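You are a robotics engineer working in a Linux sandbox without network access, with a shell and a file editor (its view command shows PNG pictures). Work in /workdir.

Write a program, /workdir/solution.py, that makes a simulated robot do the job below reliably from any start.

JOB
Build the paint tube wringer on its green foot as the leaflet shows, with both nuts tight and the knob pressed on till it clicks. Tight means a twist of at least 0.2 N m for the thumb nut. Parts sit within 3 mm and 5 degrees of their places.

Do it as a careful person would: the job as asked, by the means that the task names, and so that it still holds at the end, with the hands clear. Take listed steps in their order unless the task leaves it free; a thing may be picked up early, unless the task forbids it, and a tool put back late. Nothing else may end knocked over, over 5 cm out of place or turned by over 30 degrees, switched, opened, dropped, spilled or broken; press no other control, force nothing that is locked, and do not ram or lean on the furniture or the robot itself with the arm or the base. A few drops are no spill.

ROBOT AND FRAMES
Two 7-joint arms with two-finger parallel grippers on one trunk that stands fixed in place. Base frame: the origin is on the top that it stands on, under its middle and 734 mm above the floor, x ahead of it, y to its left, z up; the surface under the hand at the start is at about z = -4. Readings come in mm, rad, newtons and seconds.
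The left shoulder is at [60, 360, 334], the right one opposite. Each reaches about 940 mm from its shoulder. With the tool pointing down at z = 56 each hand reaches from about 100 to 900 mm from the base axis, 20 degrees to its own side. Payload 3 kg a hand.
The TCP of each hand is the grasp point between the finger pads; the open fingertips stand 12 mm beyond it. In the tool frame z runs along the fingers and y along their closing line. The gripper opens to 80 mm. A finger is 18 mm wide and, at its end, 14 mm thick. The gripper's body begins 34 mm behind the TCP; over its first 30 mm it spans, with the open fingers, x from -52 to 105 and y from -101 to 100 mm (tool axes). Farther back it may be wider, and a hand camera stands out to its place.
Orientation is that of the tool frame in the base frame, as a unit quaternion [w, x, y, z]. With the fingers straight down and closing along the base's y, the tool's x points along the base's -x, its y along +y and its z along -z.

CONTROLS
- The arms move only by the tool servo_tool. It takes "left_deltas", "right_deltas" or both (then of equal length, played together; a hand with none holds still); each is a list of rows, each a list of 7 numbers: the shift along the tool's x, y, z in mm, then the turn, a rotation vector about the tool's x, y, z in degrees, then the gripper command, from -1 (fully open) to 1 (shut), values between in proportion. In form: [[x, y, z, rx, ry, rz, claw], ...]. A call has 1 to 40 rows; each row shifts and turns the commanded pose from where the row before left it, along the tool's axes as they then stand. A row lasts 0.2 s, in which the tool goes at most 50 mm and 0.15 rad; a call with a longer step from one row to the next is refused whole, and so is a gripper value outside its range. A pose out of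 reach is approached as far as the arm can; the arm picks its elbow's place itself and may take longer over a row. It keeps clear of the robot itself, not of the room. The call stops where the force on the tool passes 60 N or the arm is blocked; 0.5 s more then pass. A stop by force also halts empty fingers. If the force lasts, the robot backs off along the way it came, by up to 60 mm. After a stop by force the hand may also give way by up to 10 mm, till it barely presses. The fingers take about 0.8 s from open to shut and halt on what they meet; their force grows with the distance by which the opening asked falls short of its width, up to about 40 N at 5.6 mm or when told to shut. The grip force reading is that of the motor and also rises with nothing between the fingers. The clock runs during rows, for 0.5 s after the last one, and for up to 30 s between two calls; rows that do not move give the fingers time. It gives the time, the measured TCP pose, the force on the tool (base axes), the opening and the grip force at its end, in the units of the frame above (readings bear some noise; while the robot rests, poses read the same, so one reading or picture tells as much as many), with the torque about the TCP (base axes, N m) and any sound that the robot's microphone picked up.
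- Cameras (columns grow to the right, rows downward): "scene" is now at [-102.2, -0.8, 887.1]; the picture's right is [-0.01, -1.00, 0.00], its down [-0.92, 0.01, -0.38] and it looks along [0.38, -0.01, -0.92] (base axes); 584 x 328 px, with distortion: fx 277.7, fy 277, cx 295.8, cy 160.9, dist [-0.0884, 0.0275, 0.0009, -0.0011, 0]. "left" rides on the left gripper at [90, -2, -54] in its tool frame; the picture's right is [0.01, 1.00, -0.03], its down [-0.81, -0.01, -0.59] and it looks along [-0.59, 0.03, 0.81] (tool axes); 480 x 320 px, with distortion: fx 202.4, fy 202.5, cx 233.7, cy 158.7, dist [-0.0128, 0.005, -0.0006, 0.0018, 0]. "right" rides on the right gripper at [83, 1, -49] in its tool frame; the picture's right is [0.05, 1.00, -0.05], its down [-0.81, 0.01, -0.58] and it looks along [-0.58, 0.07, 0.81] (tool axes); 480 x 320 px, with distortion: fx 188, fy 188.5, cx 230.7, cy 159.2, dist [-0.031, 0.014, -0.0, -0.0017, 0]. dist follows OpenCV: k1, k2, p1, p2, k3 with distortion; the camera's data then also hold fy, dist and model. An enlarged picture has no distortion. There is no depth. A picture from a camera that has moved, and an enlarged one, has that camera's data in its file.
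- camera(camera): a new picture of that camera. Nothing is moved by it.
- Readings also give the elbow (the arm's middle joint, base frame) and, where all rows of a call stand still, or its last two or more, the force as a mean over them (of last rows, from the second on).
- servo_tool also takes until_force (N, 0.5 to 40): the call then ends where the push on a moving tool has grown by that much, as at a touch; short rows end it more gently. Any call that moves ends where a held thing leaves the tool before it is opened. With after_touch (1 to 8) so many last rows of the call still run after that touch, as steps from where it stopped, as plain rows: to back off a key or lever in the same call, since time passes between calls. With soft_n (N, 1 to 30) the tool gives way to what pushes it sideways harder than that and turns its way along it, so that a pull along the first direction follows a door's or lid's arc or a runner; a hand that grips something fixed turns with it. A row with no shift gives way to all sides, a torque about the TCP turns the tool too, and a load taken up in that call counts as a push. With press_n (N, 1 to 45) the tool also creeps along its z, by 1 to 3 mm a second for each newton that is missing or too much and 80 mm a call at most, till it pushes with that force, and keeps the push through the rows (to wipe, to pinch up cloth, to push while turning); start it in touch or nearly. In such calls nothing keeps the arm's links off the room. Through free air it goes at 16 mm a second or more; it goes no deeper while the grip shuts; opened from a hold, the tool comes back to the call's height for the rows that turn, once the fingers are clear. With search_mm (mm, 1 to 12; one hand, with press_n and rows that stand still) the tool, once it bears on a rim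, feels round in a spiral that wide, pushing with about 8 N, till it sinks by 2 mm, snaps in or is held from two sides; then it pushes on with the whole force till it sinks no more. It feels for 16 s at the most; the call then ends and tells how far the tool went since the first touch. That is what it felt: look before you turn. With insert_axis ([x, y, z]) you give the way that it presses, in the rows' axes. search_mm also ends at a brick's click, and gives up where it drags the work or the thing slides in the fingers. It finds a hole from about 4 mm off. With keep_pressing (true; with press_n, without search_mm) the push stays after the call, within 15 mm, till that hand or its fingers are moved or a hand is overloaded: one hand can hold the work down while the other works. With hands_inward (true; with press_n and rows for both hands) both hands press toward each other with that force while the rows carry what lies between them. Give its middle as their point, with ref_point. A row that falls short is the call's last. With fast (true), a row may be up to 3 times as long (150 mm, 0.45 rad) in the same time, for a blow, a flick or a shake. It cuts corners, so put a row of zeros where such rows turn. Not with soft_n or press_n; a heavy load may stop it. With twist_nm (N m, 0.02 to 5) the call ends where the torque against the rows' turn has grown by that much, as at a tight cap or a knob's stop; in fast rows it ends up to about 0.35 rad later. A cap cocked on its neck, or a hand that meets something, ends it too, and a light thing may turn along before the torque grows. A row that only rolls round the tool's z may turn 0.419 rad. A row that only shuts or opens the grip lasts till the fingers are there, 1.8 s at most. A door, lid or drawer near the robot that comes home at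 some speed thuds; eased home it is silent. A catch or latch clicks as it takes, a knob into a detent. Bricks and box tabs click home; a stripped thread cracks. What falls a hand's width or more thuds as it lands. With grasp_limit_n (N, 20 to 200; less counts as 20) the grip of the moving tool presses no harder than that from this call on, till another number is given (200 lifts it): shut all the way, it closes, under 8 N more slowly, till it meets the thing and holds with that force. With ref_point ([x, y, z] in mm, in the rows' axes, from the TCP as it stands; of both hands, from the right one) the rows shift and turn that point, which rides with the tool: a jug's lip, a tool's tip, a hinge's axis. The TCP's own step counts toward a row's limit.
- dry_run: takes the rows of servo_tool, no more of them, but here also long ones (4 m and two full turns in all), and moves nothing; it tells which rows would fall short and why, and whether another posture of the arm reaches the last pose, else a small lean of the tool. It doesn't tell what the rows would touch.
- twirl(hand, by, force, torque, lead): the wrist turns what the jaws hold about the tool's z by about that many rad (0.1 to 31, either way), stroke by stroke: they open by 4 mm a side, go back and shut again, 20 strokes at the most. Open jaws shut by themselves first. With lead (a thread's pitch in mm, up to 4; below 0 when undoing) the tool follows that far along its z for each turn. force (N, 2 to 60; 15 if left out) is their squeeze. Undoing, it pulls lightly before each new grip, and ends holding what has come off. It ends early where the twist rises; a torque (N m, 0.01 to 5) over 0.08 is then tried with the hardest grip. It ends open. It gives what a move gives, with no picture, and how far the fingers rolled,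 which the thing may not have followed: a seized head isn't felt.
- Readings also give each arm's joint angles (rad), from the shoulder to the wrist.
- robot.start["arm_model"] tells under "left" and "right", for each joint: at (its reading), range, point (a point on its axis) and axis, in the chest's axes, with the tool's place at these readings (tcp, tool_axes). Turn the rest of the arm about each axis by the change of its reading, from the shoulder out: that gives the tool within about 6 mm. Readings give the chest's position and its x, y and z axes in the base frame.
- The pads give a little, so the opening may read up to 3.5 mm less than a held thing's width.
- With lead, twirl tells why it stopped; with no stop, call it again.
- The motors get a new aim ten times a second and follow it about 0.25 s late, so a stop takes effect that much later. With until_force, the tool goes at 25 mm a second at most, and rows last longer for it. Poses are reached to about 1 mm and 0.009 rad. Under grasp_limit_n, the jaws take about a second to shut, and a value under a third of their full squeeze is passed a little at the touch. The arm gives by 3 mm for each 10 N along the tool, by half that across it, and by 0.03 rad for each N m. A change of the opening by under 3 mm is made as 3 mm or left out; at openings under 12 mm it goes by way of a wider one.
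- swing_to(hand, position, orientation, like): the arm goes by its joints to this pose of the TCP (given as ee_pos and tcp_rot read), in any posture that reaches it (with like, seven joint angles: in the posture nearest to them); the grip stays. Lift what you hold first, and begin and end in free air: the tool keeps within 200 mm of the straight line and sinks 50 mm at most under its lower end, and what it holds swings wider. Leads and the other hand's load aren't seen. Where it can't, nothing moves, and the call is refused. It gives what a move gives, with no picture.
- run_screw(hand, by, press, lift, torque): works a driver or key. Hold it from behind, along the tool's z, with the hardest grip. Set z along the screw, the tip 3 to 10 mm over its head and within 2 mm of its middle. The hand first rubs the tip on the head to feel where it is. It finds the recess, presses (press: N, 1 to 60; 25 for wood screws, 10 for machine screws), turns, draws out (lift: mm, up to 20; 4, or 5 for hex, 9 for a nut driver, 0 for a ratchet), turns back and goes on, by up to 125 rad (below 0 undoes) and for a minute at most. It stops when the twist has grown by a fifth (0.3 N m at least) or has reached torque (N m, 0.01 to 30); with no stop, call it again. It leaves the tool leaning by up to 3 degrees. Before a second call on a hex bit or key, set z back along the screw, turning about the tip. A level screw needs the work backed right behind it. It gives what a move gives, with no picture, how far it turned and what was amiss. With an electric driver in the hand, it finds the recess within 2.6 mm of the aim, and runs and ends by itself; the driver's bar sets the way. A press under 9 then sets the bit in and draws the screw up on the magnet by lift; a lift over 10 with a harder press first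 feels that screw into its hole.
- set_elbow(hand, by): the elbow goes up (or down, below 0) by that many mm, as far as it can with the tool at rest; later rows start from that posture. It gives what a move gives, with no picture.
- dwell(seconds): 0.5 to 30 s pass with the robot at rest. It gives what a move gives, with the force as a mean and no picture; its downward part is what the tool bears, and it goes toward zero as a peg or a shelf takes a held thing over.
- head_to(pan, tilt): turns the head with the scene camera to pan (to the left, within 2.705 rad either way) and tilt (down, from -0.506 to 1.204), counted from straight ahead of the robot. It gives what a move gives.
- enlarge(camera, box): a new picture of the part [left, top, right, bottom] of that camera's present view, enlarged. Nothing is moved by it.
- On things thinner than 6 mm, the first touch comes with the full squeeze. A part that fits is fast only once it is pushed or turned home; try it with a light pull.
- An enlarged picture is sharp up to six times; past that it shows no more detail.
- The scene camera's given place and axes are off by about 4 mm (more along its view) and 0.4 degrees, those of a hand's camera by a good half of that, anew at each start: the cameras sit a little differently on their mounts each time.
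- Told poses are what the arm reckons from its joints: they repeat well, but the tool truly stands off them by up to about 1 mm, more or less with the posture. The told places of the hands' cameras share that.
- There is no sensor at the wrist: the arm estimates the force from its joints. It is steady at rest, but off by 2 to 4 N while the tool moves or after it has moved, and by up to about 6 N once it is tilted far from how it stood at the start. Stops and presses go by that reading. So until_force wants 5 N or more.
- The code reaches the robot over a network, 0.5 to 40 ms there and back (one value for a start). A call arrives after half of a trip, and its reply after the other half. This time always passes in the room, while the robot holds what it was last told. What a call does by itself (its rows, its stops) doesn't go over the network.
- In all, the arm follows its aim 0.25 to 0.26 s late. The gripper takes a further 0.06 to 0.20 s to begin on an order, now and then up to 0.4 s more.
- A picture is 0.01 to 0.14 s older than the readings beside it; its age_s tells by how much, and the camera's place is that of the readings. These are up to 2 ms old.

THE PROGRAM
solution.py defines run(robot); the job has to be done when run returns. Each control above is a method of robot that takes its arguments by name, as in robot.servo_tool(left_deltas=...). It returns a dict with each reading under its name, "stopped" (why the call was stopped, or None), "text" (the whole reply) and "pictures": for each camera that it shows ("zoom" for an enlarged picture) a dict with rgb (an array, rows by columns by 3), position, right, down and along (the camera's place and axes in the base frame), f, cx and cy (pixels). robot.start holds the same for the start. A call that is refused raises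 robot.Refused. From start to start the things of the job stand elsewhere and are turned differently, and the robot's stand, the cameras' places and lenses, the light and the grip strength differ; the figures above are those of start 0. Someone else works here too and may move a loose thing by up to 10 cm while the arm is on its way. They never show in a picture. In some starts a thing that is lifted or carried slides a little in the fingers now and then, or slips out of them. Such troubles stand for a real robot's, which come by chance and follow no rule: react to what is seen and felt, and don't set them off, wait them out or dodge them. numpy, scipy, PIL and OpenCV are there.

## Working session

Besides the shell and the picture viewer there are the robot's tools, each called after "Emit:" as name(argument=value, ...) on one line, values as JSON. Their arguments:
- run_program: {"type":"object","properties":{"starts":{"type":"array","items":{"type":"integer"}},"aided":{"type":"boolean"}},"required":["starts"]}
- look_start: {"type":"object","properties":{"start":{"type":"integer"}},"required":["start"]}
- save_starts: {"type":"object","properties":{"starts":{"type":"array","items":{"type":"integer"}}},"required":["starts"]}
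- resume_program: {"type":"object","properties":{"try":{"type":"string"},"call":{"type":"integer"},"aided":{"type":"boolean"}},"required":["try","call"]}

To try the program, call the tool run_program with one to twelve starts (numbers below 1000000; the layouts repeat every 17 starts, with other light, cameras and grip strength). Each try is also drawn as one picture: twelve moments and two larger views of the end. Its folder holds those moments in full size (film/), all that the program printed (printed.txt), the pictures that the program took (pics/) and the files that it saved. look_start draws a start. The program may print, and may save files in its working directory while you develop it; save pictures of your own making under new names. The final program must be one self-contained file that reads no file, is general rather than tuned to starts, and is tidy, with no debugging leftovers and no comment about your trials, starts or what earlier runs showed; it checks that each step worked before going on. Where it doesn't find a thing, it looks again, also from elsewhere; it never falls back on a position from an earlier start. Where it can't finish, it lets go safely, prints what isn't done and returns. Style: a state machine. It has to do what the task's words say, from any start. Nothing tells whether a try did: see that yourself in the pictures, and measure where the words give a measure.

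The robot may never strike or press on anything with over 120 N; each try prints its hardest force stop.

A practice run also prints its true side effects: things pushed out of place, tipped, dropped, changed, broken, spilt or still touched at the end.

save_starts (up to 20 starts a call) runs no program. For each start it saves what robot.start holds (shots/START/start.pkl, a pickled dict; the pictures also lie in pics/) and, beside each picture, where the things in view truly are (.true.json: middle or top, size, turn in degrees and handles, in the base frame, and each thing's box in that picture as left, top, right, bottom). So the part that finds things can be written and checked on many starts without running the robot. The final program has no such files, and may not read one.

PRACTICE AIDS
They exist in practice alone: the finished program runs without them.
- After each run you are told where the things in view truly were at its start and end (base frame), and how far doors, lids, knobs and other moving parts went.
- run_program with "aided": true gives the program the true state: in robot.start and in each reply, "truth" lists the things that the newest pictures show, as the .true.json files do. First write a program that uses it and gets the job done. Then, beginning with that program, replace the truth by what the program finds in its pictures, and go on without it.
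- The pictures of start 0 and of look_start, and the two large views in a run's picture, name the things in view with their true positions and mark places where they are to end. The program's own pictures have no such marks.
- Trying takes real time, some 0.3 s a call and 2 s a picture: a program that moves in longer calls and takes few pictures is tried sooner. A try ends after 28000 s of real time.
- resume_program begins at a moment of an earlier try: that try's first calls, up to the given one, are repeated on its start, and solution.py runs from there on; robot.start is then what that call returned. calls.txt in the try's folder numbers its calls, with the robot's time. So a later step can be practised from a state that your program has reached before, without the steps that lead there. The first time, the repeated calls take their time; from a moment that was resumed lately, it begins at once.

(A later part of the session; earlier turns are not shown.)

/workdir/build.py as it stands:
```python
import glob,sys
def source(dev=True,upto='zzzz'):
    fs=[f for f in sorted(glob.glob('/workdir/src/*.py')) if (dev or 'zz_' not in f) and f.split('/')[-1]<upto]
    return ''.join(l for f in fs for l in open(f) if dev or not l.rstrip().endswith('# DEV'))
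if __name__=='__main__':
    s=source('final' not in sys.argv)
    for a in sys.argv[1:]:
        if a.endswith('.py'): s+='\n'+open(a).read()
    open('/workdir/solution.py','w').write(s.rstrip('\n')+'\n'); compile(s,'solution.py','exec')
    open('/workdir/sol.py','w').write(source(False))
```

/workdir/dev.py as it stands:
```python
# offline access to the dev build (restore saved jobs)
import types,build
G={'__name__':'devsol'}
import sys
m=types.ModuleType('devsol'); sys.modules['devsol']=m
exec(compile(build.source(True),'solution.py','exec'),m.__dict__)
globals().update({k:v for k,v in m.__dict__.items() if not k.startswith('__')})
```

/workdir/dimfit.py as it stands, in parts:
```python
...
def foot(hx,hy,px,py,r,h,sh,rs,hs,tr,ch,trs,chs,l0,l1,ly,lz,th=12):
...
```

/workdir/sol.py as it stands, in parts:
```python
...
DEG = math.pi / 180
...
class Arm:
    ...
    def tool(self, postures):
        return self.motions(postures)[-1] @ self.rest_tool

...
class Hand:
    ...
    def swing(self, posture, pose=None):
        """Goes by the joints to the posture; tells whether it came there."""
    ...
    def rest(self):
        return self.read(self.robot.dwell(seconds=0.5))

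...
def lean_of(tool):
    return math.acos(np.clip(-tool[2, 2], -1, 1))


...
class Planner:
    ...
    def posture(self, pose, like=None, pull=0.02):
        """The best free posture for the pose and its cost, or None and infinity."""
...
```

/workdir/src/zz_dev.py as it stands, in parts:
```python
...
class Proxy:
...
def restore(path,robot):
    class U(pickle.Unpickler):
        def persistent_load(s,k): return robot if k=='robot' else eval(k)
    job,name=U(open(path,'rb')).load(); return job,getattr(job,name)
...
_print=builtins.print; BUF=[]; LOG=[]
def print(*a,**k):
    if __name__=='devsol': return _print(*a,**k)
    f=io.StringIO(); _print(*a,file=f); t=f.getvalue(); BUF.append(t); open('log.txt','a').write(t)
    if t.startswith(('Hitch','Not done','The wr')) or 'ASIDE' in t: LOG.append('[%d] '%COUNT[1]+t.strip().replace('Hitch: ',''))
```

```bash
cd /workdir; grep -n "" runs/030_start13/log.txt | tail -75 | cut -c1-230
```

```text
169:   lowered [-0.3  0.2  0.8] [0.1 0.  0.2] [-1.3  0.4  6.1]
170:[255 342s] check
171:   084 foot foot d [-0.1  0.8 -0. ] [-0.  -0.2  0.1] sup 0.84/416 0.90/310 
172:   085 check top block d [0.8 0.1 0.9] [-0.9  0.   0. ] sup 0.86/106 
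173:[259 344s] choose
174:[259 346s] approach left top block [281. 229.   3.] right cost 5.1 lean 21
175:   REFUSED swing_to it found no way there; nothing moved
176:   from [ 0.6   0.76  0.83  1.61 -0.61  1.35 -2.45] to [ 0.74  1.03  0.73  1.37 -0.73  1.38 -3.12] [280. 256.  71.]
177:Hitch: the arm did not go the planned way.
178:[262 350s] recover
179:[263 350s] choose
180:[263 359s] approach left top block [281. 229.   3.] left cost 9.3 lean 21
181:[269 370s] inspect
182:   086 part top block d [ 0.5 -0.4  0. ] [ 0.1 -0.2  0.5] sup 0.90/145 
183:[271 371s] grasp
184:   087 near top block d [-0.   0.1 -0.5] [-0.4  0.1 -0.2] sup 0.84/151 
185:[277 378s] carry
186:   088 held top block d [ 0.5 -0.8 -0.6] [6.9 0.3 0.3] sup 0.86/128 -0.643
187:Hitch: the top block sits badly in the fingers.
188:[278 378s] recover
189:[279 379s] carry
190:   089 held top block d [ 0.   0.  -0.1] [ 0.  -0.1  0.1] sup 0.88/128 -0.643
191:   REFUSED swing_to it found no way there; nothing moved
192:   from [ 0.58 -0.12 -0.55  2.79 -2.49 -0.52  1.05] to [ 0.78  0.14 -0.19  2.51 -1.2   0.22 -0.91] [456.  60. 145.]
193:Hitch: the arm did not go the planned way.
194:[285 394s] recover
195:[286 395s] carry
196:   090 held top block d [-0.2 -0.1  0.2] [-0.1  0.1 -0.1] sup 0.87/128 -0.643
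197:   REFUSED swing_to it found no way there; nothing moved
198:   from [ 0.58 -0.12 -0.55  2.79 -2.49 -0.52  1.04] to [ 0.32 -0.04  0.11  2.66 -1.31  0.02 -0.34] [441.  95. 193.]
199:Hitch: the arm did not go the planned way.
200:[288 396s] recover
201:[289 397s] carry
202:   091 held top block d [-0. -0.  0.] [ 0. -0.  0.] sup 0.87/128 -0.643
203:   REFUSED swing_to it found no way there; nothing moved
204:   from [ 0.58 -0.12 -0.55  2.79 -2.49 -0.52  1.04] to [ 1.35 -0.23 -1.05  2.9  -1.04 -0.02 -0.62] [380. 135. 171.]
205:Hitch: the arm did not go the planned way.
206:[291 399s] recover
207:[292 400s] carry
208:   092 held top block d [-0. -0. -0.] [-0.  0.  0.] sup 0.89/128 -0.643
209:   REFUSED swing_to it found no way there; nothing moved
210:   from [ 0.58 -0.12 -0.55  2.79 -2.49 -0.52  1.04] to [ 1.16 -0.21 -0.77  2.96 -0.6  -0.06 -0.95] [380. 135. 171.]
211:Hitch: the arm did not go the planned way.
212:[294 401s] recover
213:[295 402s] carry
214:   093 held top block d [-0.  0. -0.] [ 0.  0. -0.] sup 0.87/128 -0.643
215:   REFUSED swing_to it found no way there; nothing moved
216:   from [ 0.58 -0.12 -0.55  2.79 -2.49 -0.52  1.04] to [ 0.66 -0.18 -0.31  2.74 -1.4  -0.08 -0.15] [426. 110. 230.]
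217:Hitch: the arm did not go the planned way.
218:[297 404s] recover
219:[298 405s] carry
220:   094 held top block d [ 0. -0.  0.] [-0.  -0.   0.1] sup 0.86/128 -0.643
221:   REFUSED swing_to it found no way there; nothing moved
222:   from [ 0.58 -0.12 -0.55  2.79 -2.49 -0.52  1.04] to [ 1.22 -0.63 -0.82  2.91 -0.81  0.39 -0.81] [380. 135. 251.]
223:Hitch: the arm did not go the planned way.
224:[300 406s] recover
225:[301 407s] carry
226:   095 held top block d [-0.1  0.  -0. ] [-0.  0. -0.] sup 0.88/129 -0.643
227:   REFUSED swing_to it found no way there; nothing moved
228:   from [ 0.58 -0.12 -0.55  2.79 -2.49 -0.52  1.04] to [ 0.83 -0.78 -0.61  2.86 -1.48  0.39  0.21] [447. 216. 353.]
229:Hitch: the arm did not go the planned way.
230:[303 410s] recover
231:[304 411s] carry
232:   096 held top block d [0.1 0.  0. ] [ 0. -0. -0.] sup 0.87/128 -0.643
233:   REFUSED swing_to it found no way there; nothing moved
234:   from [ 0.58 -0.27 -0.33  2.82 -2.59 -0.53  1.39] to [ 0.64 -0.3  -0.09  2.44 -1.31  0.43 -0.21] [526.  83. 403.]
235:Hitch: the arm did not go the planned way.
236:[307 416s] recover
237:[308 417s] carry
238:   097 held top block d [ 0.1 -0.1 -0.1] [ 0.  -0.   0.1] sup 0.87/128 -0.643
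239:   REFUSED swing_to it found no way there; nothing moved
240:   from [ 0.58 -0.27 -0.33  2.82 -2.59 -0.53  1.39] to [-0.27  0.02  0.94  2.66 -0.96  0.09 -0.67] [387.  25. 171.]
241:Hitch: the arm did not go the planned way.
242:[310 418s] give_up
243:Not done: left top block, bridge plate, right thumb nut, left thumb nut, knob
```

```bash
cd /workdir; grep -n "" runs/030_start19/log.txt | tail -95 | cut -c1-230; grep -n "STOP" runs/030_start19/log.txt | cut -c1-200
```

```text
328:[476 875s] align
329:   141 held top block d [-0.3 -0.3  0.3] [ 1.4 -0.2 -0. ] sup 0.92/111 -0.7
330:   142 foot foot d [ 0.5 -0.3  0.8] [-0.2 -0.1  0.1] sup 0.87/370 0.87/161 
331:[481 880s] lower
332:   advanced 0.2 [-3.3 -0.5  1.2]
333:   143 held top block d [ 0.1 -0.2  0.3] [-0.1 -0.1  0.1] sup 0.93/60 -0.7
334:   lowered [-0.3 -0.1  0.5] [0.2 0.  0.2] [-3.3 -0.5  1.2]
335:[484 888s] check
336:   144 foot foot d [ 0.6 -0.2  1. ] [-0.2 -0.1  0.1] sup 0.88/338 0.88/130 
337:   145 check top block d [ 0.5 -0.1  0.3] [-0.4  0.1  0.2] sup 0.97/96 
338:[488 890s] choose
339:[488 890s] approach ASIDE bridge plate [ 320. -706.    9.] right cost 2.3 lean 1
340:[494 897s] inspect
341:   146 part bridge plate d [-0.1 -0.9  2. ] [-0.4 -0.1 -0. ] sup 0.91/194 
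342:   147 part knob d [-0.9  0.3  0. ] [-0.2  0.4 -1.4] sup 0.51/123 
343:[497 898s] grasp
344:   148 near bridge plate d [0.2 0.2 0.1] [ 0.  -0.2 -0. ] sup 0.93/194 
345:[503 904s] carry
346:   149 held bridge plate d [-0.  -0.3  0.1] [-0.2  0.2  0. ] sup 0.83/178 -1.092
347:   STOP swing_to stopped (right hand): the held thing left the tool; the commanded pose is now the measured one
348:    heard: thud
349:Hitch: the arm did not go the planned way.
350:[506 907s] recover
351:[507 908s] survey
352:   150 scan_green bridge plate [ 410.3 -325.1    6.7] [ 0.6  0.9 74.3] sup 0.84/168 [0.84]
353:   151 scan_black knob [ 256.7 -891.6   13.5] [ 96.  -47.1  96. ] sup 0.20/130 [0.2]
354:   152 scan_brass thumb nut [361.9  68.3  -4.7] [-0.   0.1 15. ] sup 0.24/72 [0.24]
355:   153 scan_black knob [ 224.2 -887.3   13.3] [ 38.7 -83.9  38.7] sup 0.18/151 [0.18]
356:[517 915s] choose
357:[517 918s] approach ASIDE bridge plate [ 410. -325.    7.] right cost 2.4 lean 1
358:[520 923s] inspect
359:   154 part bridge plate d [  1.9   4.2 -12.3] [ 0.2 -0.4  0.2] sup 0.90/194 
360:[522 924s] grasp
361:   155 near bridge plate d [ 0.   0.1 -0.3] [-0.1 -0.4 -0. ] sup 0.91/194 
362:[528 930s] carry
363:   156 held bridge plate d [-0.1 -0.2 -0.2] [-0.1 -0.2 -0.1] sup 0.87/178 -1.092
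364:   REFUSED swing_to it found no way there; nothing moved
365:   from [ 0.15 -0.35  0.5   2.95  0.62  0.43 -0.18] to [-0.03  0.5   1.3   2.85  1.85 -0.5  -1.43] [ 188. -154.   67.]
366:Hitch: the arm did not go the planned way.
367:[531 932s] recover
368:[532 933s] carry
369:   157 held bridge plate d [0.2 0.  0.1] [ 0.  -0.1 -0. ] sup 0.89/178 -1.092
370:   REFUSED swing_to it found no way there; nothing moved
371:   from [-0.14 -0.03  1.1   2.93  1.18  0.04 -1.11] to [-0.03  0.51  1.3   2.85  1.83 -0.52 -2.2 ] [ 188. -154.   67.]
372:Hitch: the arm did not go the planned way.
373:[536 937s] recover
374:[537 938s] carry
375:   158 held bridge plate d [ 0.  -0.   0.2] [-0.1  0.   0. ] sup 0.80/178 -1.092
376:   REFUSED swing_to it found no way there; nothing moved
377:   from [-0.14 -0.04  1.1   2.93  1.18  0.05 -1.12] to [-0.02  0.48  1.29  2.85  1.87 -0.48 -0.67] [ 188. -154.   67.]
378:Hitch: the arm did not go the planned way.
379:[539 939s] recover
380:[540 940s] carry
381:   159 held bridge plate d [-0.  0. -0.] [-0. -0.  0.] sup 0.83/178 -1.092
382:   REFUSED swing_to it found no way there; nothing moved
383:   from [-0.18 -0.23  1.36  2.98  1.38  0.2  -1.78] to [-0.04  0.52  1.31  2.86  1.81 -0.52 -2.97] [ 188. -154.   67.]
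384:Hitch: the arm did not go the planned way.
385:[543 942s] recover
386:[544 943s] carry
387:   160 held bridge plate d [ 0.2  0.2 -0.2] [-0.   0.1  0.1] sup 0.84/178 -1.092
388:   REFUSED swing_to it found no way there; nothing moved
389:   from [-0.18 -0.23  1.36  2.98  1.38  0.2  -1.78] to [-0.92  0.27  2.05  2.68  2.64 -0.53 -1.39] [ 215. -136.  169.]
390:Hitch: the arm did not go the planned way.
391:[546 944s] recover
392:[547 944s] carry
393:   161 held bridge plate d [ 0.  -0.   0.1] [-0.  0.  0.] sup 0.82/178 -1.092
394:   REFUSED swing_to it found no way there; nothing moved
395:   from [-0.18 -0.23  1.36  2.98  1.38  0.2  -1.78] to [-0.84  0.38  1.95  2.69  2.37 -0.52 -2.4 ] [ 249. -125.  169.]
396:Hitch: the arm did not go the planned way.
397:[549 946s] recover
398:[550 946s] carry
399:   162 held bridge plate d [-0.1  0.  -0. ] [-0. -0.  0.] sup 0.81/178 -1.092
400:   REFUSED swing_to it found no way there; nothing moved
401:   from [-0.18 -0.23  1.36  2.98  1.38  0.2  -1.78] to [ 1.02 -0.25  0.14  2.83  2.01 -0.16 -1.58] [ 299. -100.  195.]
402:Hitch: the arm did not go the planned way.
403:[552 948s] recover
404:[553 948s] carry
405:   163 held bridge plate d [ 0.  -0.  -0.1] [-0.  0. -0.] sup 0.83/178 -1.092
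406:   REFUSED swing_to it found no way there; nothing moved
407:   from [ 0.1  -0.12  1.11  2.98  1.42  0.09 -1.2 ] to [ 2.22 -0.27 -1.09  2.68  2.64 -0.53 -1.39] [ 215. -136.  169.]
408:Hitch: the arm did not go the planned way.
409:[556 951s] recover
410:[557 952s] carry
411:   164 held bridge plate d [ 0.  -0.1  0.3] [ 0.  -0.1 -0. ] sup 0.85/178 -1.092
412:   REFUSED swing_to it found no way there; nothing moved
413:   from [ 0.1  -0.12  1.11  2.98  1.42  0.09 -1.2 ] to [-0.86  0.36  1.98  2.69  2.41 -0.52 -1.96] [ 241. -129.  169.]
414:Hitch: the arm did not go the planned way.
415:[559 953s] recover
416:[560 954s] carry
417:   165 held bridge plate d [-0.  0.  0.] [0. 0. 0.] sup 0.85/178 -1.092
418:   REFUSED swing_to it found no way there; nothing moved
419:   from [ 0.04 -1.22  0.94  2.98  1.08  1.21 -0.89] to [-0.05  0.52  1.31  2.86  1.82 -0.52  0.15] [ 188. -154.   67.]
420:Hitch: the arm did not go the planned way.
421:[563 958s] give_up
422:Not done: bridge plate, right thumb nut, left thumb nut, knob
50:   STOP servo_tool stopped in row 7 (right hand): the force on the tool changed by as much as was asked; the commanded pose now lies on the row's line, as far along as the tool got
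61:   STOP servo_tool stopped in row 5 (right hand): the held thing left the tool; the commanded pose is now the measured one
91:   STOP servo_tool stopped in row 35 (right hand): the force on the tool changed by as much as was asked; the commanded pose now lies on the row's line, as far along as the tool got
113:   STOP servo_tool stopped in row 17 (right hand): the force on the tool changed by as much as was asked; the commanded pose now lies on the row's line, as far along as the tool got
115:   STOP servo_tool stopped in row 2 (right hand): the force on the tool passed its limit at 73 N (the readings are from after the stop); the commanded pose is now the measured one
136:   STOP servo_tool stopped in row 26 (right hand): the force on the tool changed by as much as was asked; the commanded pose now lies on the row's line, as far along as the tool got
138:   STOP servo_tool stopped in row 2 (right hand): it sank and bears again, or is held from two sides; the commanded pose is now the measured one
154:   STOP swing_to stopped (right hand): the held thing left the tool; the commanded pose is now the measured one
177:   STOP servo_tool stopped in row 15 (right hand): the force on the tool changed by as much as was asked; the commanded pose now lies on the row's line, as far along as the tool got
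179:   STOP servo_tool stopped in row 2 (right hand): it sank and bears again, or is held from two sides; the commanded pose is now the measured one
199:   STOP servo_tool stopped in row 4 (right hand): the force on the tool changed by as much as was asked; the commanded pose now lies on the row's line, as far along as the tool got
201:   STOP servo_tool stopped in row 2 (right hand): it sank and bears again, or is held from two sides; the commanded pose is now the measured one
203:   STOP servo_tool stopped in row 3 (right hand): the force on the tool changed by as much as was asked; the commanded pose now lies on the row's line, as far along as the tool got
287:   STOP servo_tool stopped in row 7 (left hand): the force on the tool changed by as much as was asked; the commanded pose now lies on the row's line, as far along as the tool got
300:   STOP servo_tool stopped in row 7 (right hand): the force on the tool changed by as much as was asked; the commanded pose now lies on the row's line, as far along as the tool got
347:   STOP swing_to stopped (right hand): the held thing left the tool; the commanded pose is now the measured one
```

```bash
cd /workdir; grep -n "" runs/030_start19/log.txt | sed -n 36,215p | cut -c1-150
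```

```text
36:   026 scan_black spacer block [-121.  -723.4    3.6] [90.  -2.4 -2.4] sup 0.21/191 [0.17 0.15]
37:   027 scan_black spacer block [ -93.2 -489.2   11.6] [-0.2  0.1 87.2] sup 0.13/190 [0.14 0.11]
38:   028 scan_green bridge plate [ 320.2 -705.7    9. ] [ 0.6  0.3 18.9] sup 0.98/194 [0.98]
39:   029 scan_black knob [ 321.4 -815.    17.2] [ 25.  -86.3  25.6] sup 0.71/141 [0.51 0.71]
40:[75 88s] choose
41:[75 101s] approach ASIDE top block [ 196. -456.   -2.] right cost 6.1 lean 30
42:[79 109s] inspect
43:   030 part top block d [ 0.9 -0.3  2.1] [ 0.4 -0.  -0.1] sup 0.96/140 
44:[81 111s] grasp
45:   031 near top block d [-0.  -0.  -0.4] [0.1 0.  0.1] sup 0.82/142 
46:[87 119s] carry
47:   032 held top block d [ 0.5 -0.2 -0.4] [-0.6  0.   0.1] sup 0.93/110 -0.3
48:[91 129s] set_down
49:   033 held top block d [ 0.1  0.1 -0.7] [-0.6  0.4 -0.1] sup 0.98/110 -0.3
50:   STOP servo_tool stopped in row 7 (right hand): the force on the tool changed by as much as was asked; the commanded pose now lies on the row's l
51:   034 part top block d [-0.4  0.  -0.3] [-0.1 -0.1 -0.1] sup 0.95/142 
52:[97 138s] choose
53:[97 176s] approach right brass saddle [ 268. -283.    2.] right cost 6.7 lean 30
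54:[99 187s] inspect
55:   035 part spacer block d [-5.5 10.   0.9] [ 0.4 -0.3 -0.3] sup 0.90/190 
56:   036 part brass saddle d [ 0.9  0.  -0.2] [ 0.6 -1.6  0.2] sup 0.71/167 
57:   037 part brass saddle d [ 0.4 -0.   0.7] [ 0.6 -0.2 -0.1] sup 0.91/186 
58:   038 part thumb nut d [-1.2  2.6 -2.6] [0.1 0.6 0.5] sup 0.94/70 
59:[104 190s] grasp
60:   039 near brass saddle d [ 0.  -0.1  0.1] [-0.2  0.3 -0.2] sup 0.73/155 
61:   STOP servo_tool stopped in row 5 (right hand): the held thing left the tool; the commanded pose is now the measured one
62:[111 197s] carry
63:Hitch: the brass saddle slipped out of the fingers.
64:[111 197s] recover
65:[112 197s] survey
66:   040 scan_brass thumb nut [401.6  30.3   0.3] [-70.8 -67.5 -71.6] sup 0.51/90 [0.43 0.47]
67:   041 scan_black knob [ 252.5 -893.6   13.7] [ 74.2 -66.1  74. ] sup 0.19/129 [0.16 0.19]
68:   042 scan_brass brass saddle [369.8  67.7  -6.9] [ 28.1 110.1 110. ] sup 0.58/178 [0.54 0.26]
69:   043 scan_black knob [ 229.2 -883.1   13.8] [ 94.4 -48.8  94.4] sup 0.22/130 [0.15 0.22]
70:[122 204s] choose
71:[122 227s] approach ASIDE brass saddle [ 179. -292.    4.] left cost 5.8 lean 15
72:[127 236s] inspect
73:   044 part brass saddle d [-0.3 -1.1  0.6] [-0.2  0.4  0.2] sup 0.98/169 
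74:   045 scan_brass brass saddle [ 275.3 -261.1   11.8] [ 51.6 -79.3  50.9] sup 0.83/170 [0.79 0.49]
75:[130 238s] grasp
76:   046 near brass saddle d [0.2 0.2 0.4] [-0.2  0.2  0.1] sup 0.94/167 
77:Hitch: the hand was stopped on its way.
78:[133 240s] recover
79:[135 241s] choose
80:[135 340s] approach right brass saddle [ 179. -293.    5.] right cost 10.1 lean 55
81:[142 360s] inspect
82:   047 part brass saddle d [ 0.4  0.4 -1. ] [ 0.5 -0.5 -0.2] sup 0.97/167 
83:[144 361s] grasp
84:   048 near brass saddle d [ 0.1 -0.  -0.1] [ 0.  -0.4  0.1] sup 0.88/167 
85:[150 367s] carry
86:   049 held brass saddle d [-0.2 -0.1  1.7] [-1.1  0.4 -0. ] sup 0.97/136 -0.3
87:[153 372s] align
88:   050 held brass saddle d [-0.2 -0.2 -1.3] [-0.1  0.8 -0.5] sup 0.90/136 -0.3
89:   051 foot foot d [-0.1 -0.4  0.4] [0.1 0.1 0.1] sup 0.96/329 1.00/64 
90:[158 376s] lower
91:   STOP servo_tool stopped in row 35 (right hand): the force on the tool changed by as much as was asked; the commanded pose now lies on the row's 
92:   advanced 1.4 [-1.8  3.2  0.4]
93:   052 held brass saddle d [-0.2  0.3  0.6] [0.1 0.2 0.1] sup 0.90/104 -0.3
94:   lowered [-0.8  0.4  2. ] [0.2 0.6 0.1] [-1.8  3.2  0.4]
95:[161 387s] check
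96:   053 foot foot d [-0.2 -0.6  0.5] [-0.   0.1  0. ] sup 0.82/533 0.72/265 
97:   054 check brass saddle d [-0.1 -0.1 -0.8] [ 0.  -0.1  0.6] sup 0.72/107 
98:[165 389s] choose
99:[165 431s] approach left brass saddle [ 275. -261.   12.] right cost 14.5 lean 38
100:[167 446s] inspect
101:   055 part drive roller d [-4.9  7.1  0.7] [1.4 0.6 0.4] sup 0.78/176 
102:   056 part spacer block d [-0.  -1.1 -0.4] [0.1 0.3 0.2] sup 0.89/191 
103:   057 part thumb nut d [ 0.2 -1.2 -0.5] [0.3 0.  0.1] sup 0.97/71 
104:   058 part brass saddle d [ 0.1  0.4 -1.6] [0.2 1.7 2.1] sup 0.68/180 
105:[172 448s] grasp
106:   059 near brass saddle d [ 0.6 -0.6  0.2] [ 0.3 -1.6 -2.4] sup 0.77/171 
107:[178 455s] carry
108:   060 held brass saddle d [ 0.4 -0.9  0.7] [-0.6 -0.1 -1.1] sup 0.23/120 0.061
109:[182 467s] align
110:   061 held brass saddle d [ 0.3 -0.  -1.3] [-0.5 -3.6 -0.2] sup 0.29/123 0.061
111:   062 foot foot d [-0.3 -0.3  0.9] [ 0.   0.1 -0.2] sup 0.73/403 0.78/378 
112:[187 472s] lower
113:   STOP servo_tool stopped in row 17 (right hand): the force on the tool changed by as much as was asked; the commanded pose now lies on the row's
114:   advanced 27.5 [-0.7  2.2 -2.5]
115:   STOP servo_tool stopped in row 2 (right hand): the force on the tool passed its limit at 73 N (the readings are from after the stop); the comma
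116:   felt -10.967995892078768 [-2.8  1.4  2.6]
117:   advanced -0.0 [ 0.1  1.7 -3.1]
118:   063 held brass saddle d [-0.3 -0.1  0.3] [ 0.1 -1.7 -0.5] sup 0.47/108 0.061
119:   lowered [-1.   0.1  0.3] [ 0.3 -2.7 -0.5] [ 0.1  1.7 -3.1]
120:[192 501s] check
121:   064 foot foot d [-0.3 -0.2  1.1] [ 0.1  0.1 -0.2] sup 0.70/370 0.74/334 
122:   065 check brass saddle d [ 1.8 -0.1  2. ] [-0.2 -0.6 -0.9] sup 0.94/119 
123:[196 503s] choose
124:[196 505s] approach drive roller [ 323. -158.   10.] right cost 6.7 lean 0
125:[199 511s] inspect
126:   066 part drive roller d [-0.2 -0.9 -1.4] [-1.5 -0.7 -0.2] sup 0.63/176 
127:   067 part top roller d [-4.4  7.1 -0.6] [ 0.5  0.2 -0.1] sup 0.75/159 
128:[202 512s] grasp
129:   068 near drive roller d [0.1 0.1 0.8] [0.4 0.2 0.2] sup 0.46/162 
130:[208 518s] carry
131:   069 held drive roller d [0.5 0.6 2.2] [ 1.2  0.6 -0.2] sup 0.68/127 -0.711
132:[211 525s] align
133:   070 held drive roller d [-0.5  0.9 -1.8] [ 0.2 -0.  -0.2] sup 0.57/128 -1.111
134:   071 foot foot d [0.2 0.3 0.6] [-0.1 -0.1 -0. ] sup 0.77/441 0.85/252 
135:[216 528s] lower
136:   STOP servo_tool stopped in row 26 (right hand): the force on the tool changed by as much as was asked; the commanded pose now lies on the row's
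137:   advanced 10.1 [ 0.2  1.3 -2.3]
138:   STOP servo_tool stopped in row 2 (right hand): it sank and bears again, or is held from two sides; the commanded pose is now the measured one
139:   felt 2.130187277583115 [-0.1  0.6 -2.3]
140:   advanced 1.6 [-2.6  0.9  6.2]
141:   072 held drive roller d [0.5 1.5 1.3] [ 2.6 -0.2 -0.8] sup 0.62/85 -1.111
142:   lowered [3.3 0.1 0.1] [-1.1 -1.9 -0.1] [-2.6  0.9  6.2]
143:[221 542s] check
144:   073 foot foot d [0.4 0.2 0.8] [-0.1 -0.1  0. ] sup 0.78/477 0.87/297 
145:   074 check drive roller d [-0.5 -1.2  1.4] [-0.2  0.  -0.2] sup 0.63/152 
146:[225 544s] choose
147:[225 544s] approach right spacer block [ 390. -296.    3.] right cost 4.3 lean 0
148:[228 547s] inspect
149:   075 part spacer block d [-0.3  0.7  0.9] [-0.1 -0.3 -0.1] sup 0.91/175 
150:[230 548s] grasp
151:   076 near spacer block d [-0.1 -0.   0.2] [ 0.2 -0.   0.1] sup 0.89/174 
152:[236 554s] carry
153:   077 held spacer block d [ 0.5 -0.1 -0.1] [0.  0.5 0.1] sup 0.78/144 -0.7
154:   STOP swing_to stopped (right hand): the held thing left the tool; the commanded pose is now the measured one
155:    heard: thud, thud
156:Hitch: the arm did not go the planned way.
157:[239 564s] recover
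158:[240 564s] survey
159:   078 scan_black knob [ 253.1 -893.9   13.7] [ 74.5 -65.9  74.4] sup 0.19/129 [0.17 0.19]
160:   079 scan_brass thumb nut [369.7  54.9   0.8] [ 47.5 -80.9  47.4] sup 0.28/86 [0.24]
161:   080 scan_black knob [ 231.4 -885.7   13.7] [ 86.7 -55.7  87.1] sup 0.22/129 [0.17 0.22]
162:[249 570s] search
163:   081 scan_black spacer block [ 334.5 -344.2   -4.3] [61.  79.5 78.8] sup 0.84/195 [0.8  0.19]
164:[254 575s] choose
165:[254 576s] approach right spacer block [ 380. -529.    6.] right cost 3.7 lean 15
166:[257 580s] inspect
167:   082 part spacer block d [-0.4 -0.2 -1.7] [ 0.4 -0.3 -0.1] sup 0.89/172 
168:   083 scan_black spacer block [ 328.1 -672.8    4.8] [59.7 82.4 83.3] sup 0.21/120 [0.17 0.16]
169:[260 582s] grasp
170:   084 near spacer block d [-0.  -0.   0.1] [-0.2  0.1 -0. ] sup 0.94/172 
171:[266 589s] carry
172:   085 held spacer block d [ 0.1 -1.  -0.5] [ 1.1 -0.1  0. ] sup 0.88/141 -0.7
173:[273 607s] align
174:   086 held spacer block d [-0.3 -0.3 -2.1] [ 0.9  0.2 -0.1] sup 0.40/145 -0.7
175:   087 foot foot d [-0.2 -0.6  0.7] [ 0.1  0.1 -0. ] sup 0.87/480 0.82/208 
176:[278 610s] lower
177:   STOP servo_tool stopped in row 15 (right hand): the force on the tool changed by as much as was asked; the commanded pose now lies on the row's
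178:   advanced 27.2 [-2.5  1.6 -0.9]
179:   STOP servo_tool stopped in row 2 (right hand): it sank and bears again, or is held from two sides; the commanded pose is now the measured one
180:   felt -7.849940376464247 [-2.5  2.5  1.1]
181:   advanced -0.8 [-1.7  1.2 -1.3]
182:   088 held spacer block d [ 0.2  0.  -0.7] [-2.8  0.  -0.2] sup 0.92/108 -0.7
183:   lowered [ 0.2 -0.4 -1.6] [-0.5 -1.7 -0.5] [-1.7  1.2 -1.3]
184:[283 628s] check
185:   089 foot foot d [-0.4 -0.4  0.7] [ 0.1  0.1 -0. ] sup 0.85/440 0.82/170 
186:   090 check spacer block d [-0.4 -0.3  0.3] [-0.4  0.1 -0.4] sup 0.82/119 
187:[287 630s] choose
188:[287 631s] approach left spacer block [ 334. -344.   -4.] right cost 6.2 lean 21
189:[293 639s] inspect
190:   091 part spacer block d [-0.6 -0.1  0.9] [ 0.9  0.8 -0.3] sup 0.87/175 
191:[295 640s] grasp
192:   092 near spacer block d [ 0.1 -0.   0.2] [-0.1  0.3  0. ] sup 0.72/172 
193:[301 646s] carry
194:   093 held spacer block d [0.8 0.5 0.4] [ 0.3 -0.9 -0. ] sup 0.74/147 -0.7
195:[304 653s] align
196:   094 held spacer block d [-0.  -0.3 -1.4] [ 5.2 -0.2 -0.2] sup 0.24/145 -1.0
197:   095 foot foot d [-0.2 -0.1  0.3] [-0.1 -0.1  0.1] sup 0.75/343 0.66/205 
198:[309 656s] lower
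199:   STOP servo_tool stopped in row 4 (right hand): the force on the tool changed by as much as was asked; the commanded pose now lies on the row's 
200:   advanced 70.0 [ 0.9  0.  -1.7]
201:   STOP servo_tool stopped in row 2 (right hand): it sank and bears again, or is held from two sides; the commanded pose is now the measured one
202:   felt 54.633637524870224 [ 0.9 -2.1 -1.7]
203:   STOP servo_tool stopped in row 3 (right hand): the force on the tool changed by as much as was asked; the commanded pose now lies on the row's 
204:   advanced 54.5 [ 0.8 -1.6 -3. ]
205:   felt 6.256886586749658 [-0.4 -2.1 -2.1]
206:   advanced 0.8 [ 0.3 -1.6  4.3]
207:   096 held spacer block d [ 0.2 -0.1  0.6] [ 6.9 -0.  -0.2] sup 0.49/120 -1.0
208:   lowered [0.3 3.  1.4] [ 9.2  0.7 -0.5] [ 0.3 -1.6  4.3]
209:Hitch: the left spacer block caught on its way down.
210:[315 674s] recover
211:[317 677s] carry
212:   097 held spacer block d [ 0.  -1.5 -1.6] [-3.4 -0.7  0.4] sup 0.59/147 -1.0
213:[319 679s] align
214:   098 held spacer block d [-0.2 -1.8 -2. ] [-2.6  0.2 -0.1] sup 0.88/145 -1.0
215:   099 foot foot d [ 0.3 -0.1  0.4] [ 0.1 -0.1  0.1] sup 0.70/403 0.73/317 
```

```bash
cd /workdir
ls runs/030_start13/job*.pkl | tail -12; sed -n 270,290p runs/030_start13/calls.txt | cut -c1-250; python3 - <<'EOF'
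from dev import *
job,state=restore('/workdir/runs/030_start13/job0285.pkl',None)
for h in job.room.hands: print(h.name,h.arm.limits.T, h.posture)
print(job.room.foot.place)
EOF
```

```text
runs/030_start13/job0259.pkl
runs/030_start13/job0262.pkl
runs/030_start13/job0263.pkl
runs/030_start13/job0278.pkl
runs/030_start13/job0285.pkl
runs/030_start13/job0288.pkl
runs/030_start13/job0291.pkl
runs/030_start13/job0294.pkl
runs/030_start13/job0297.pkl
runs/030_start13/job0300.pkl
runs/030_start13/job0303.pkl
runs/030_start13/job0307.pkl
270 315.1 s enlarge
271 316.5 s servo_tool
272 316.5 s enlarge
273 318.1 s servo_tool
274 319.4 s servo_tool
275 320.1 s servo_tool
276 321.6 s servo_tool
277 321.6 s enlarge
278 322.8 s dwell
279 322.8 s enlarge
280 325.6 s swing_to
281 327.8 s swing_to
282 330.4 s swing_to
283 332.7 s swing_to
284 333.7 s dwell
285 333.7 s enlarge
286 335.1 s dwell
287 335.1 s enlarge
288 336.6 s dwell
289 336.6 s enlarge
290 338.2 s dwell
left [[-2.86 -1.73 -2.86  0.1  -2.86 -0.58 -3.65]
 [ 2.86  1.73  2.86  3.04  2.86  3.12  2.08]] [ 0.58 -0.12 -0.55  2.79 -2.49 -0.52  1.05]
right [[-2.86 -1.73 -2.86  0.1  -2.86 -0.58 -3.65]
 [ 2.86  1.73  2.86  3.04  2.86  3.12  2.08]] [-0.71 -0.8   0.01  2.5   0.01  1.44 -0.51]
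[317.41 128.8    3.55]
```

```bash
cd /workdir; cat > /tmp/x1.py <<'EOF'
def run(robot):
    rb=Proxy(robot); job,_=restore('/workdir/runs/030_start13/job0285.pkl',rb)
    h=job.hand; h.rest()
    a=h.posture.copy(); b=np.array([0.78,0.14,-0.19,2.51,-1.2,0.22,-0.91])
    T=h.arm.tool(np.linspace(a,b,9))
    _print('leans',[round(lean_of(t)/DEG) for t in T], T[:,:3,3].round())
    def go(q,depth):
        f=h.posture.copy()
        ok=h.swing(q)
        _print(depth,ok,f,'->',q,'got',h.posture)
        if not ok and depth<3:
            return go((f+q)/2,depth+1) and go(q,depth+1)
        return ok
    _print(go(b,0))
    _print(go(a,0))
EOF
python3 build.py /tmp/x1.py
```

```text
(no output)
```

Emit:
resume_program(try="030_start13", call=284, aided=true)

```text
start 13: the program ran to its end; ended at 347 s after 15 calls; force stops 0; side effects: wr crown0 is still touched; picture: runs/031_start13/film.png
truly, at the start (base frame, mm): brass saddle middle [160.0, 145.0, 8.0], turned 17.0 degrees; brass saddle middle [427.0, 22.0, 8.0], turned -58.0 degrees; spacer block middle [233.0, 282.0, 8.0], turned 38.0 degrees; spacer block middle [136.0, -202.0, 8.0], turned -113.0 degrees; top block middle [281.0, 229.0, 2.0], turned -88.0 degrees; top block middle [206.0, 108.0, 2.0], turned 16.0 degrees; drive roller middle [351.0, 392.0, 15.0], turned 158.0 degrees; top roller middle [415.0, 380.0, 15.0], turned 158.0 degrees; bridge plate middle [388.0, -160.0, 13.0], turned -118.0 degrees; thumb nut middle [164.0, 27.0, -1.0], turned 99.0 degrees; thumb nut middle [548.0, -244.0, -1.0], turned 100.0 degrees; winding knob middle [317.0, -238.0, 21.0], turned 152.0 degrees; leaflet middle [601.0, 141.0, 130.0], turned -88.0 degrees; roller board middle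 [385.0, 392.0, -3.0], turned -112.0 degrees; head rail middle [364.0, 691.0, -2.0], turned 2.0 degrees; bridge board middle [347.0, -176.0, 0.0], turned -118.0 degrees
truly, at the end (base frame, mm): spacer block middle [314.0, 184.0, 53.0], turned 93.0 degrees; spacer block middle [320.0, 73.0, 53.0], turned 93.0 degrees; top block middle [281.0, 229.0, 163.0], turned -89.0 degrees; top block middle [320.0, 74.0, 92.0], turned 92.0 degrees; drive roller middle [317.0, 117.0, 36.0], turned 3.0 degrees; top roller middle [317.0, 128.0, 68.0], turned 3.0 degrees; bridge plate middle [388.0, -160.0, 13.0], turned -118.0 degrees; thumb nut middle [164.0, 27.0, -1.0], turned 99.0 degrees; thumb nut middle [548.0, -244.0, -1.0], turned 100.0 degrees; winding knob middle [317.0, -238.0, 21.0], turned 152.0 degrees; roller board middle [385.0, 392.0, -3.0], turned -112.0 degrees; leaflet middle [601.0, 141.0, 130.0], turned -88.0 degrees; bridge board middle [347.0, -176.0, 0.0], turned -118.0 degrees
leans [21, 22, 23, 25, 26, 28, 28, 28, 27] [[281. 233. 170.]
 [316. 205. 167.]
 [349. 178. 165.]
 [378. 153. 163.]
 [404. 130. 162.]
 [425. 109. 161.]
 [441.  89. 158.]
 [451.  71. 154.]
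 [455.  55. 148.]]
0 False [ 0.58 -0.11 -0.55  2.78 -2.49 -0.52  1.06] -> [ 0.78  0.14 -0.19  2.51 -1.2   0.22 -0.91] got [ 0.58 -0.11 -0.55  2.78 -2.49 -0.52  1.06]
1 False [ 0.58 -0.11 -0.55  2.78 -2.49 -0.52  1.06] -> [ 0.68  0.01 -0.37  2.65 -1.85 -0.15  0.08] got [ 0.58 -0.11 -0.55  2.78 -2.49 -0.52  1.06]
2 True [ 0.58 -0.11 -0.55  2.78 -2.49 -0.52  1.06] -> [ 0.63 -0.05 -0.46  2.71 -2.17 -0.34  0.57] got [ 0.71 -0.05 -0.54  2.71 -2.18 -0.33  0.57]
2 True [ 0.71 -0.05 -0.54  2.71 -2.18 -0.33  0.57] -> [ 0.68  0.01 -0.37  2.65 -1.85 -0.15  0.08] got [ 0.75  0.02 -0.44  2.65 -1.84 -0.15  0.07]
1 False [ 0.75  0.02 -0.44  2.65 -1.84 -0.15  0.07] -> [ 0.78  0.14 -0.19  2.51 -1.2   0.22 -0.91] got [ 0.75  0.02 -0.44  2.65 -1.84 -0.15  0.07]
2 True [ 0.75  0.02 -0.44  2.65 -1.84 -0.15  0.07] -> [ 0.77  0.08 -0.32  2.58 -1.52  0.03 -0.42] got [ 0.84  0.08 -0.39  2.58 -1.49  0.03 -0.44]
2 True [ 0.84  0.08 -0.39  2.58 -1.49  0.03 -0.44] -> [ 0.78  0.14 -0.19  2.51 -1.2   0.22 -0.91] got [ 0.78  0.14 -0.19  2.51 -1.2   0.22 -0.92]
True
0 False [ 0.78  0.14 -0.19  2.51 -1.2   0.22 -0.92] -> [ 0.58 -0.11 -0.55  2.78 -2.49 -0.52  1.06] got [ 0.78  0.14 -0.19  2.51 -1.2   0.22 -0.92]
1 False [ 0.78  0.14 -0.19  2.51 -1.2   0.22 -0.92] -> [ 0.68  0.01 -0.37  2.65 -1.85 -0.15  0.07] got [ 0.78  0.14 -0.19  2.51 -1.2   0.22 -0.92]
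2 True [ 0.78  0.14 -0.19  2.51 -1.2   0.22 -0.92] -> [ 0.73  0.08 -0.28  2.58 -1.52  0.03 -0.42] got [ 0.74  0.08 -0.29  2.57 -1.55  0.03 -0.4 ]
2 True [ 0.74  0.08 -0.29  2.57 -1.55  0.03 -0.4 ] -> [ 0.68  0.01 -0.37  2.65 -1.85 -0.15  0.07] got [ 0.65  0.01 -0.34  2.66 -1.79 -0.14  0.01]
1 False [ 0.65  0.01 -0.34  2.66 -1.79 -0.14  0.01] -> [ 0.58 -0.11 -0.55  2.78 -2.49 -0.52  1.06] got [ 0.65  0.01 -0.34  2.66 -1.79 -0.14  0.01]
2 True [ 0.65  0.01 -0.34  2.66 -1.79 -0.14  0.01] -> [ 0.62 -0.05 -0.44  2.72 -2.14 -0.33  0.54] got [ 0.53 -0.05 -0.36  2.73 -2.11 -0.34  0.49]
2 True [ 0.53 -0.05 -0.36  2.73 -2.11 -0.34  0.49] -> [ 0.58 -0.11 -0.55  2.78 -2.49 -0.52  1.06] got [ 0.6  -0.11 -0.56  2.78 -2.5  -0.52  1.07]
True
```

```bash
cd /workdir
grep -n "" runs/030_start14/log.txt | tail -62 | head -40 | cut -c1-170; grep -h -A3 "twirl" runs/030_start*/log.txt | grep -E "twirl" | cut -c1-200 | head -50
```

```text
234:   117 foot foot d [-1.3 -0.3  0. ] [-0.1  0.   0.1] sup 0.54/269 0.61/92 
235:[346 424s] start_nut
236:   STOP servo_tool stopped in row 12 (left hand): the force on the tool changed by as much as was asked; the commanded pose now lies on the row's line, as far along a
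237:   advanced 6.7 [-2.   1.2  1.9]
238:   118 held thumb nut d [ 0.4 -0.2  0.2] [0.2 0.2 0. ] sup 0.80/67 -0.974
239:[349 428s] tighten
240:   twirl [ 0.4  -0.19 10.33] ['fingers rolled: 16.232']
241:   twirl [ 0.8  -0.79  7.03] ['fingers rolled: 15.708']
242:   STOP twirl the twist at the wrist rose to the torque asked for
243:   twirl [ 0.7  -0.29  5.73] ['fingers rolled: 3.63']
244:[355 572s] check
245:   119 foot foot d [-0.5 -0.9 -0. ] [-0.2  0.1 -0. ] sup 0.87/131 0.43/20 
246:   120 check thumb nut d [-0.2  0.1  0.7] [-0.3  0.   1.1] sup 0.89/61 
247:[359 575s] choose
248:[359 581s] approach left thumb nut [ 126. -152.    2.] left cost 7.6 lean 30
249:[362 586s] inspect
250:   121 part thumb nut d [ 0.3 -0.2 -0.5] [0.7 0.2 0.2] sup 0.95/67 
251:[364 586s] grasp
252:   122 near thumb nut d [-0.  -0.1  0.6] [-0.4 -0.2  0.2] sup 0.84/69 
253:[370 591s] carry
254:   123 held thumb nut d [-0.  -0.2 -0.3] [-0.4 -0.3 -0. ] sup 0.98/61 -0.174
255:[373 596s] align
256:   124 held thumb nut d [-0.1 -0.2  0.2] [-0.   0.1  0.1] sup 0.94/60 -0.174
257:   125 foot foot d [-0.3 -0.5  0.6] [-0. -0.  0.] sup 0.95/273 0.94/124 
258:[378 599s] start_nut
259:   STOP servo_tool stopped in row 11 (left hand): the force on the tool changed by as much as was asked; the commanded pose now lies on the row's line, as far along a
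260:   advanced 6.3 [-3.4  0.8  2.7]
261:   126 held thumb nut d [ 0.1  0.  -0.3] [-0.1 -0.  -0. ] sup 0.92/61 -0.174
262:[381 602s] tighten
263:Hitch: the hand can't stand upright over the left thumb nut.
264:[382 603s] recover
265:[383 604s] tighten
266:Hitch: the hand can't stand upright over the left thumb nut.
267:[383 604s] recover
268:[384 604s] tighten
269:Hitch: the hand can't stand upright over the left thumb nut.
270:[384 604s] recover
271:[385 605s] tighten
272:Hitch: the hand can't stand upright over the left thumb nut.
273:[385 605s] recover
   twirl [ 0.89 -0.06 10.52] ['fingers rolled: 20.246']
   twirl [0.69 0.24 9.62] ['fingers rolled: 15.708']
   STOP twirl the twist at the wrist rose to the torque asked for
   twirl [0.29 0.24 9.82] ['fingers rolled: 5.69']
   twirl [-1.18  0.98  8.97] ['fingers rolled: 15.882']
   twirl [-1.38  0.38  7.67] ['fingers rolled: 16.406']
   STOP twirl the twist at the wrist rose to the torque asked for
   twirl [-0.98  0.68  6.17] ['fingers rolled: 8.814']
   twirl [ 0.04 -0.29  9.44] ['fingers rolled: 18.85']
   twirl [ 0.24 -0.19  6.04] ['fingers rolled: 15.533']
   STOP twirl the twist at the wrist rose to the torque asked for
   twirl [ 0.14 -0.19  5.14] ['fingers rolled: 1.117']
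   twirl [ 0.38 -0.71 10.03] ['fingers rolled: 16.755']
   twirl [ 0.48 -0.61  6.23] ['fingers rolled: 15.708']
   STOP twirl the twist at the wrist rose to the torque asked for
   twirl [ 0.28 -0.11  6.73] ['fingers rolled: 2.548']
   twirl [-0.5  -0.24  8.4 ] ['fingers rolled: 20.246']
   twirl [-0.3   0.36  6.8 ] ['fingers rolled: 15.708']
   STOP twirl the twist at the wrist rose to the torque asked for
   twirl [0.   0.06 6.6 ] ['fingers rolled: 1.117']
   twirl [ 0.17 -0.18 10.17] ['fingers rolled: 19.373']
   twirl [-2.03  0.52  7.87] ['fingers rolled: 15.533']
   STOP twirl the twist at the wrist rose to the torque asked for
   twirl [-0.53 -0.48  7.57] ['fingers rolled: 2.164']
   twirl [ 0.4  -0.19 10.33] ['fingers rolled: 16.232']
   twirl [ 0.8  -0.79  7.03] ['fingers rolled: 15.708']
   STOP twirl the twist at the wrist rose to the torque asked for
   twirl [ 0.7  -0.29  5.73] ['fingers rolled: 3.63']
   twirl [ 1.18 -0.55 12.17] ['fingers rolled: 16.232']
   twirl [ 1.48 -0.45  9.57] ['fingers rolled: 15.708']
   STOP twirl the twist at the wrist rose to the torque asked for
   twirl [ 0.48 -0.25  8.77] ['fingers rolled: 11.502']
   twirl [ 0.14  0.98 11.05] ['fingers rolled: 18.151']
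   twirl [0.24 0.38 9.25] ['fingers rolled: 15.708']
   STOP twirl the twist at the wrist rose to the torque asked for
   twirl [0.44 0.18 6.15] ['fingers rolled: 9.495']
   twirl [-0.6  -0.23 13.3 ] ['fingers rolled: 20.595']
   twirl [-0.5  -0.03 13.  ] ['fingers rolled: 15.708']
   STOP twirl the twist at the wrist rose to the torque asked for
   twirl [-0.7   0.17 13.  ] ['fingers rolled: 8.378']
   twirl [ 0.07  0.02 11.27] ['fingers rolled: 19.199']
   twirl [ 0.07 -0.18  7.77] ['fingers rolled: 15.708']
   STOP twirl the twist at the wrist rose to the torque asked for
   twirl [0.07 0.72 6.47] ['fingers rolled: 10.402']
   twirl [-0.39 -0.24 11.25] ['fingers rolled: 16.057']
   twirl [-0.59  0.46  8.95] ['fingers rolled: 15.533']
   STOP twirl the twist at the wrist rose to the torque asked for
   twirl [-0.19 -0.14  6.75] ['fingers rolled: 8.133']
   twirl [-0.73  1.09 10.23] ['fingers rolled: 19.199']
   twirl [-0.73  0.89  6.83] ['fingers rolled: 15.708']
```

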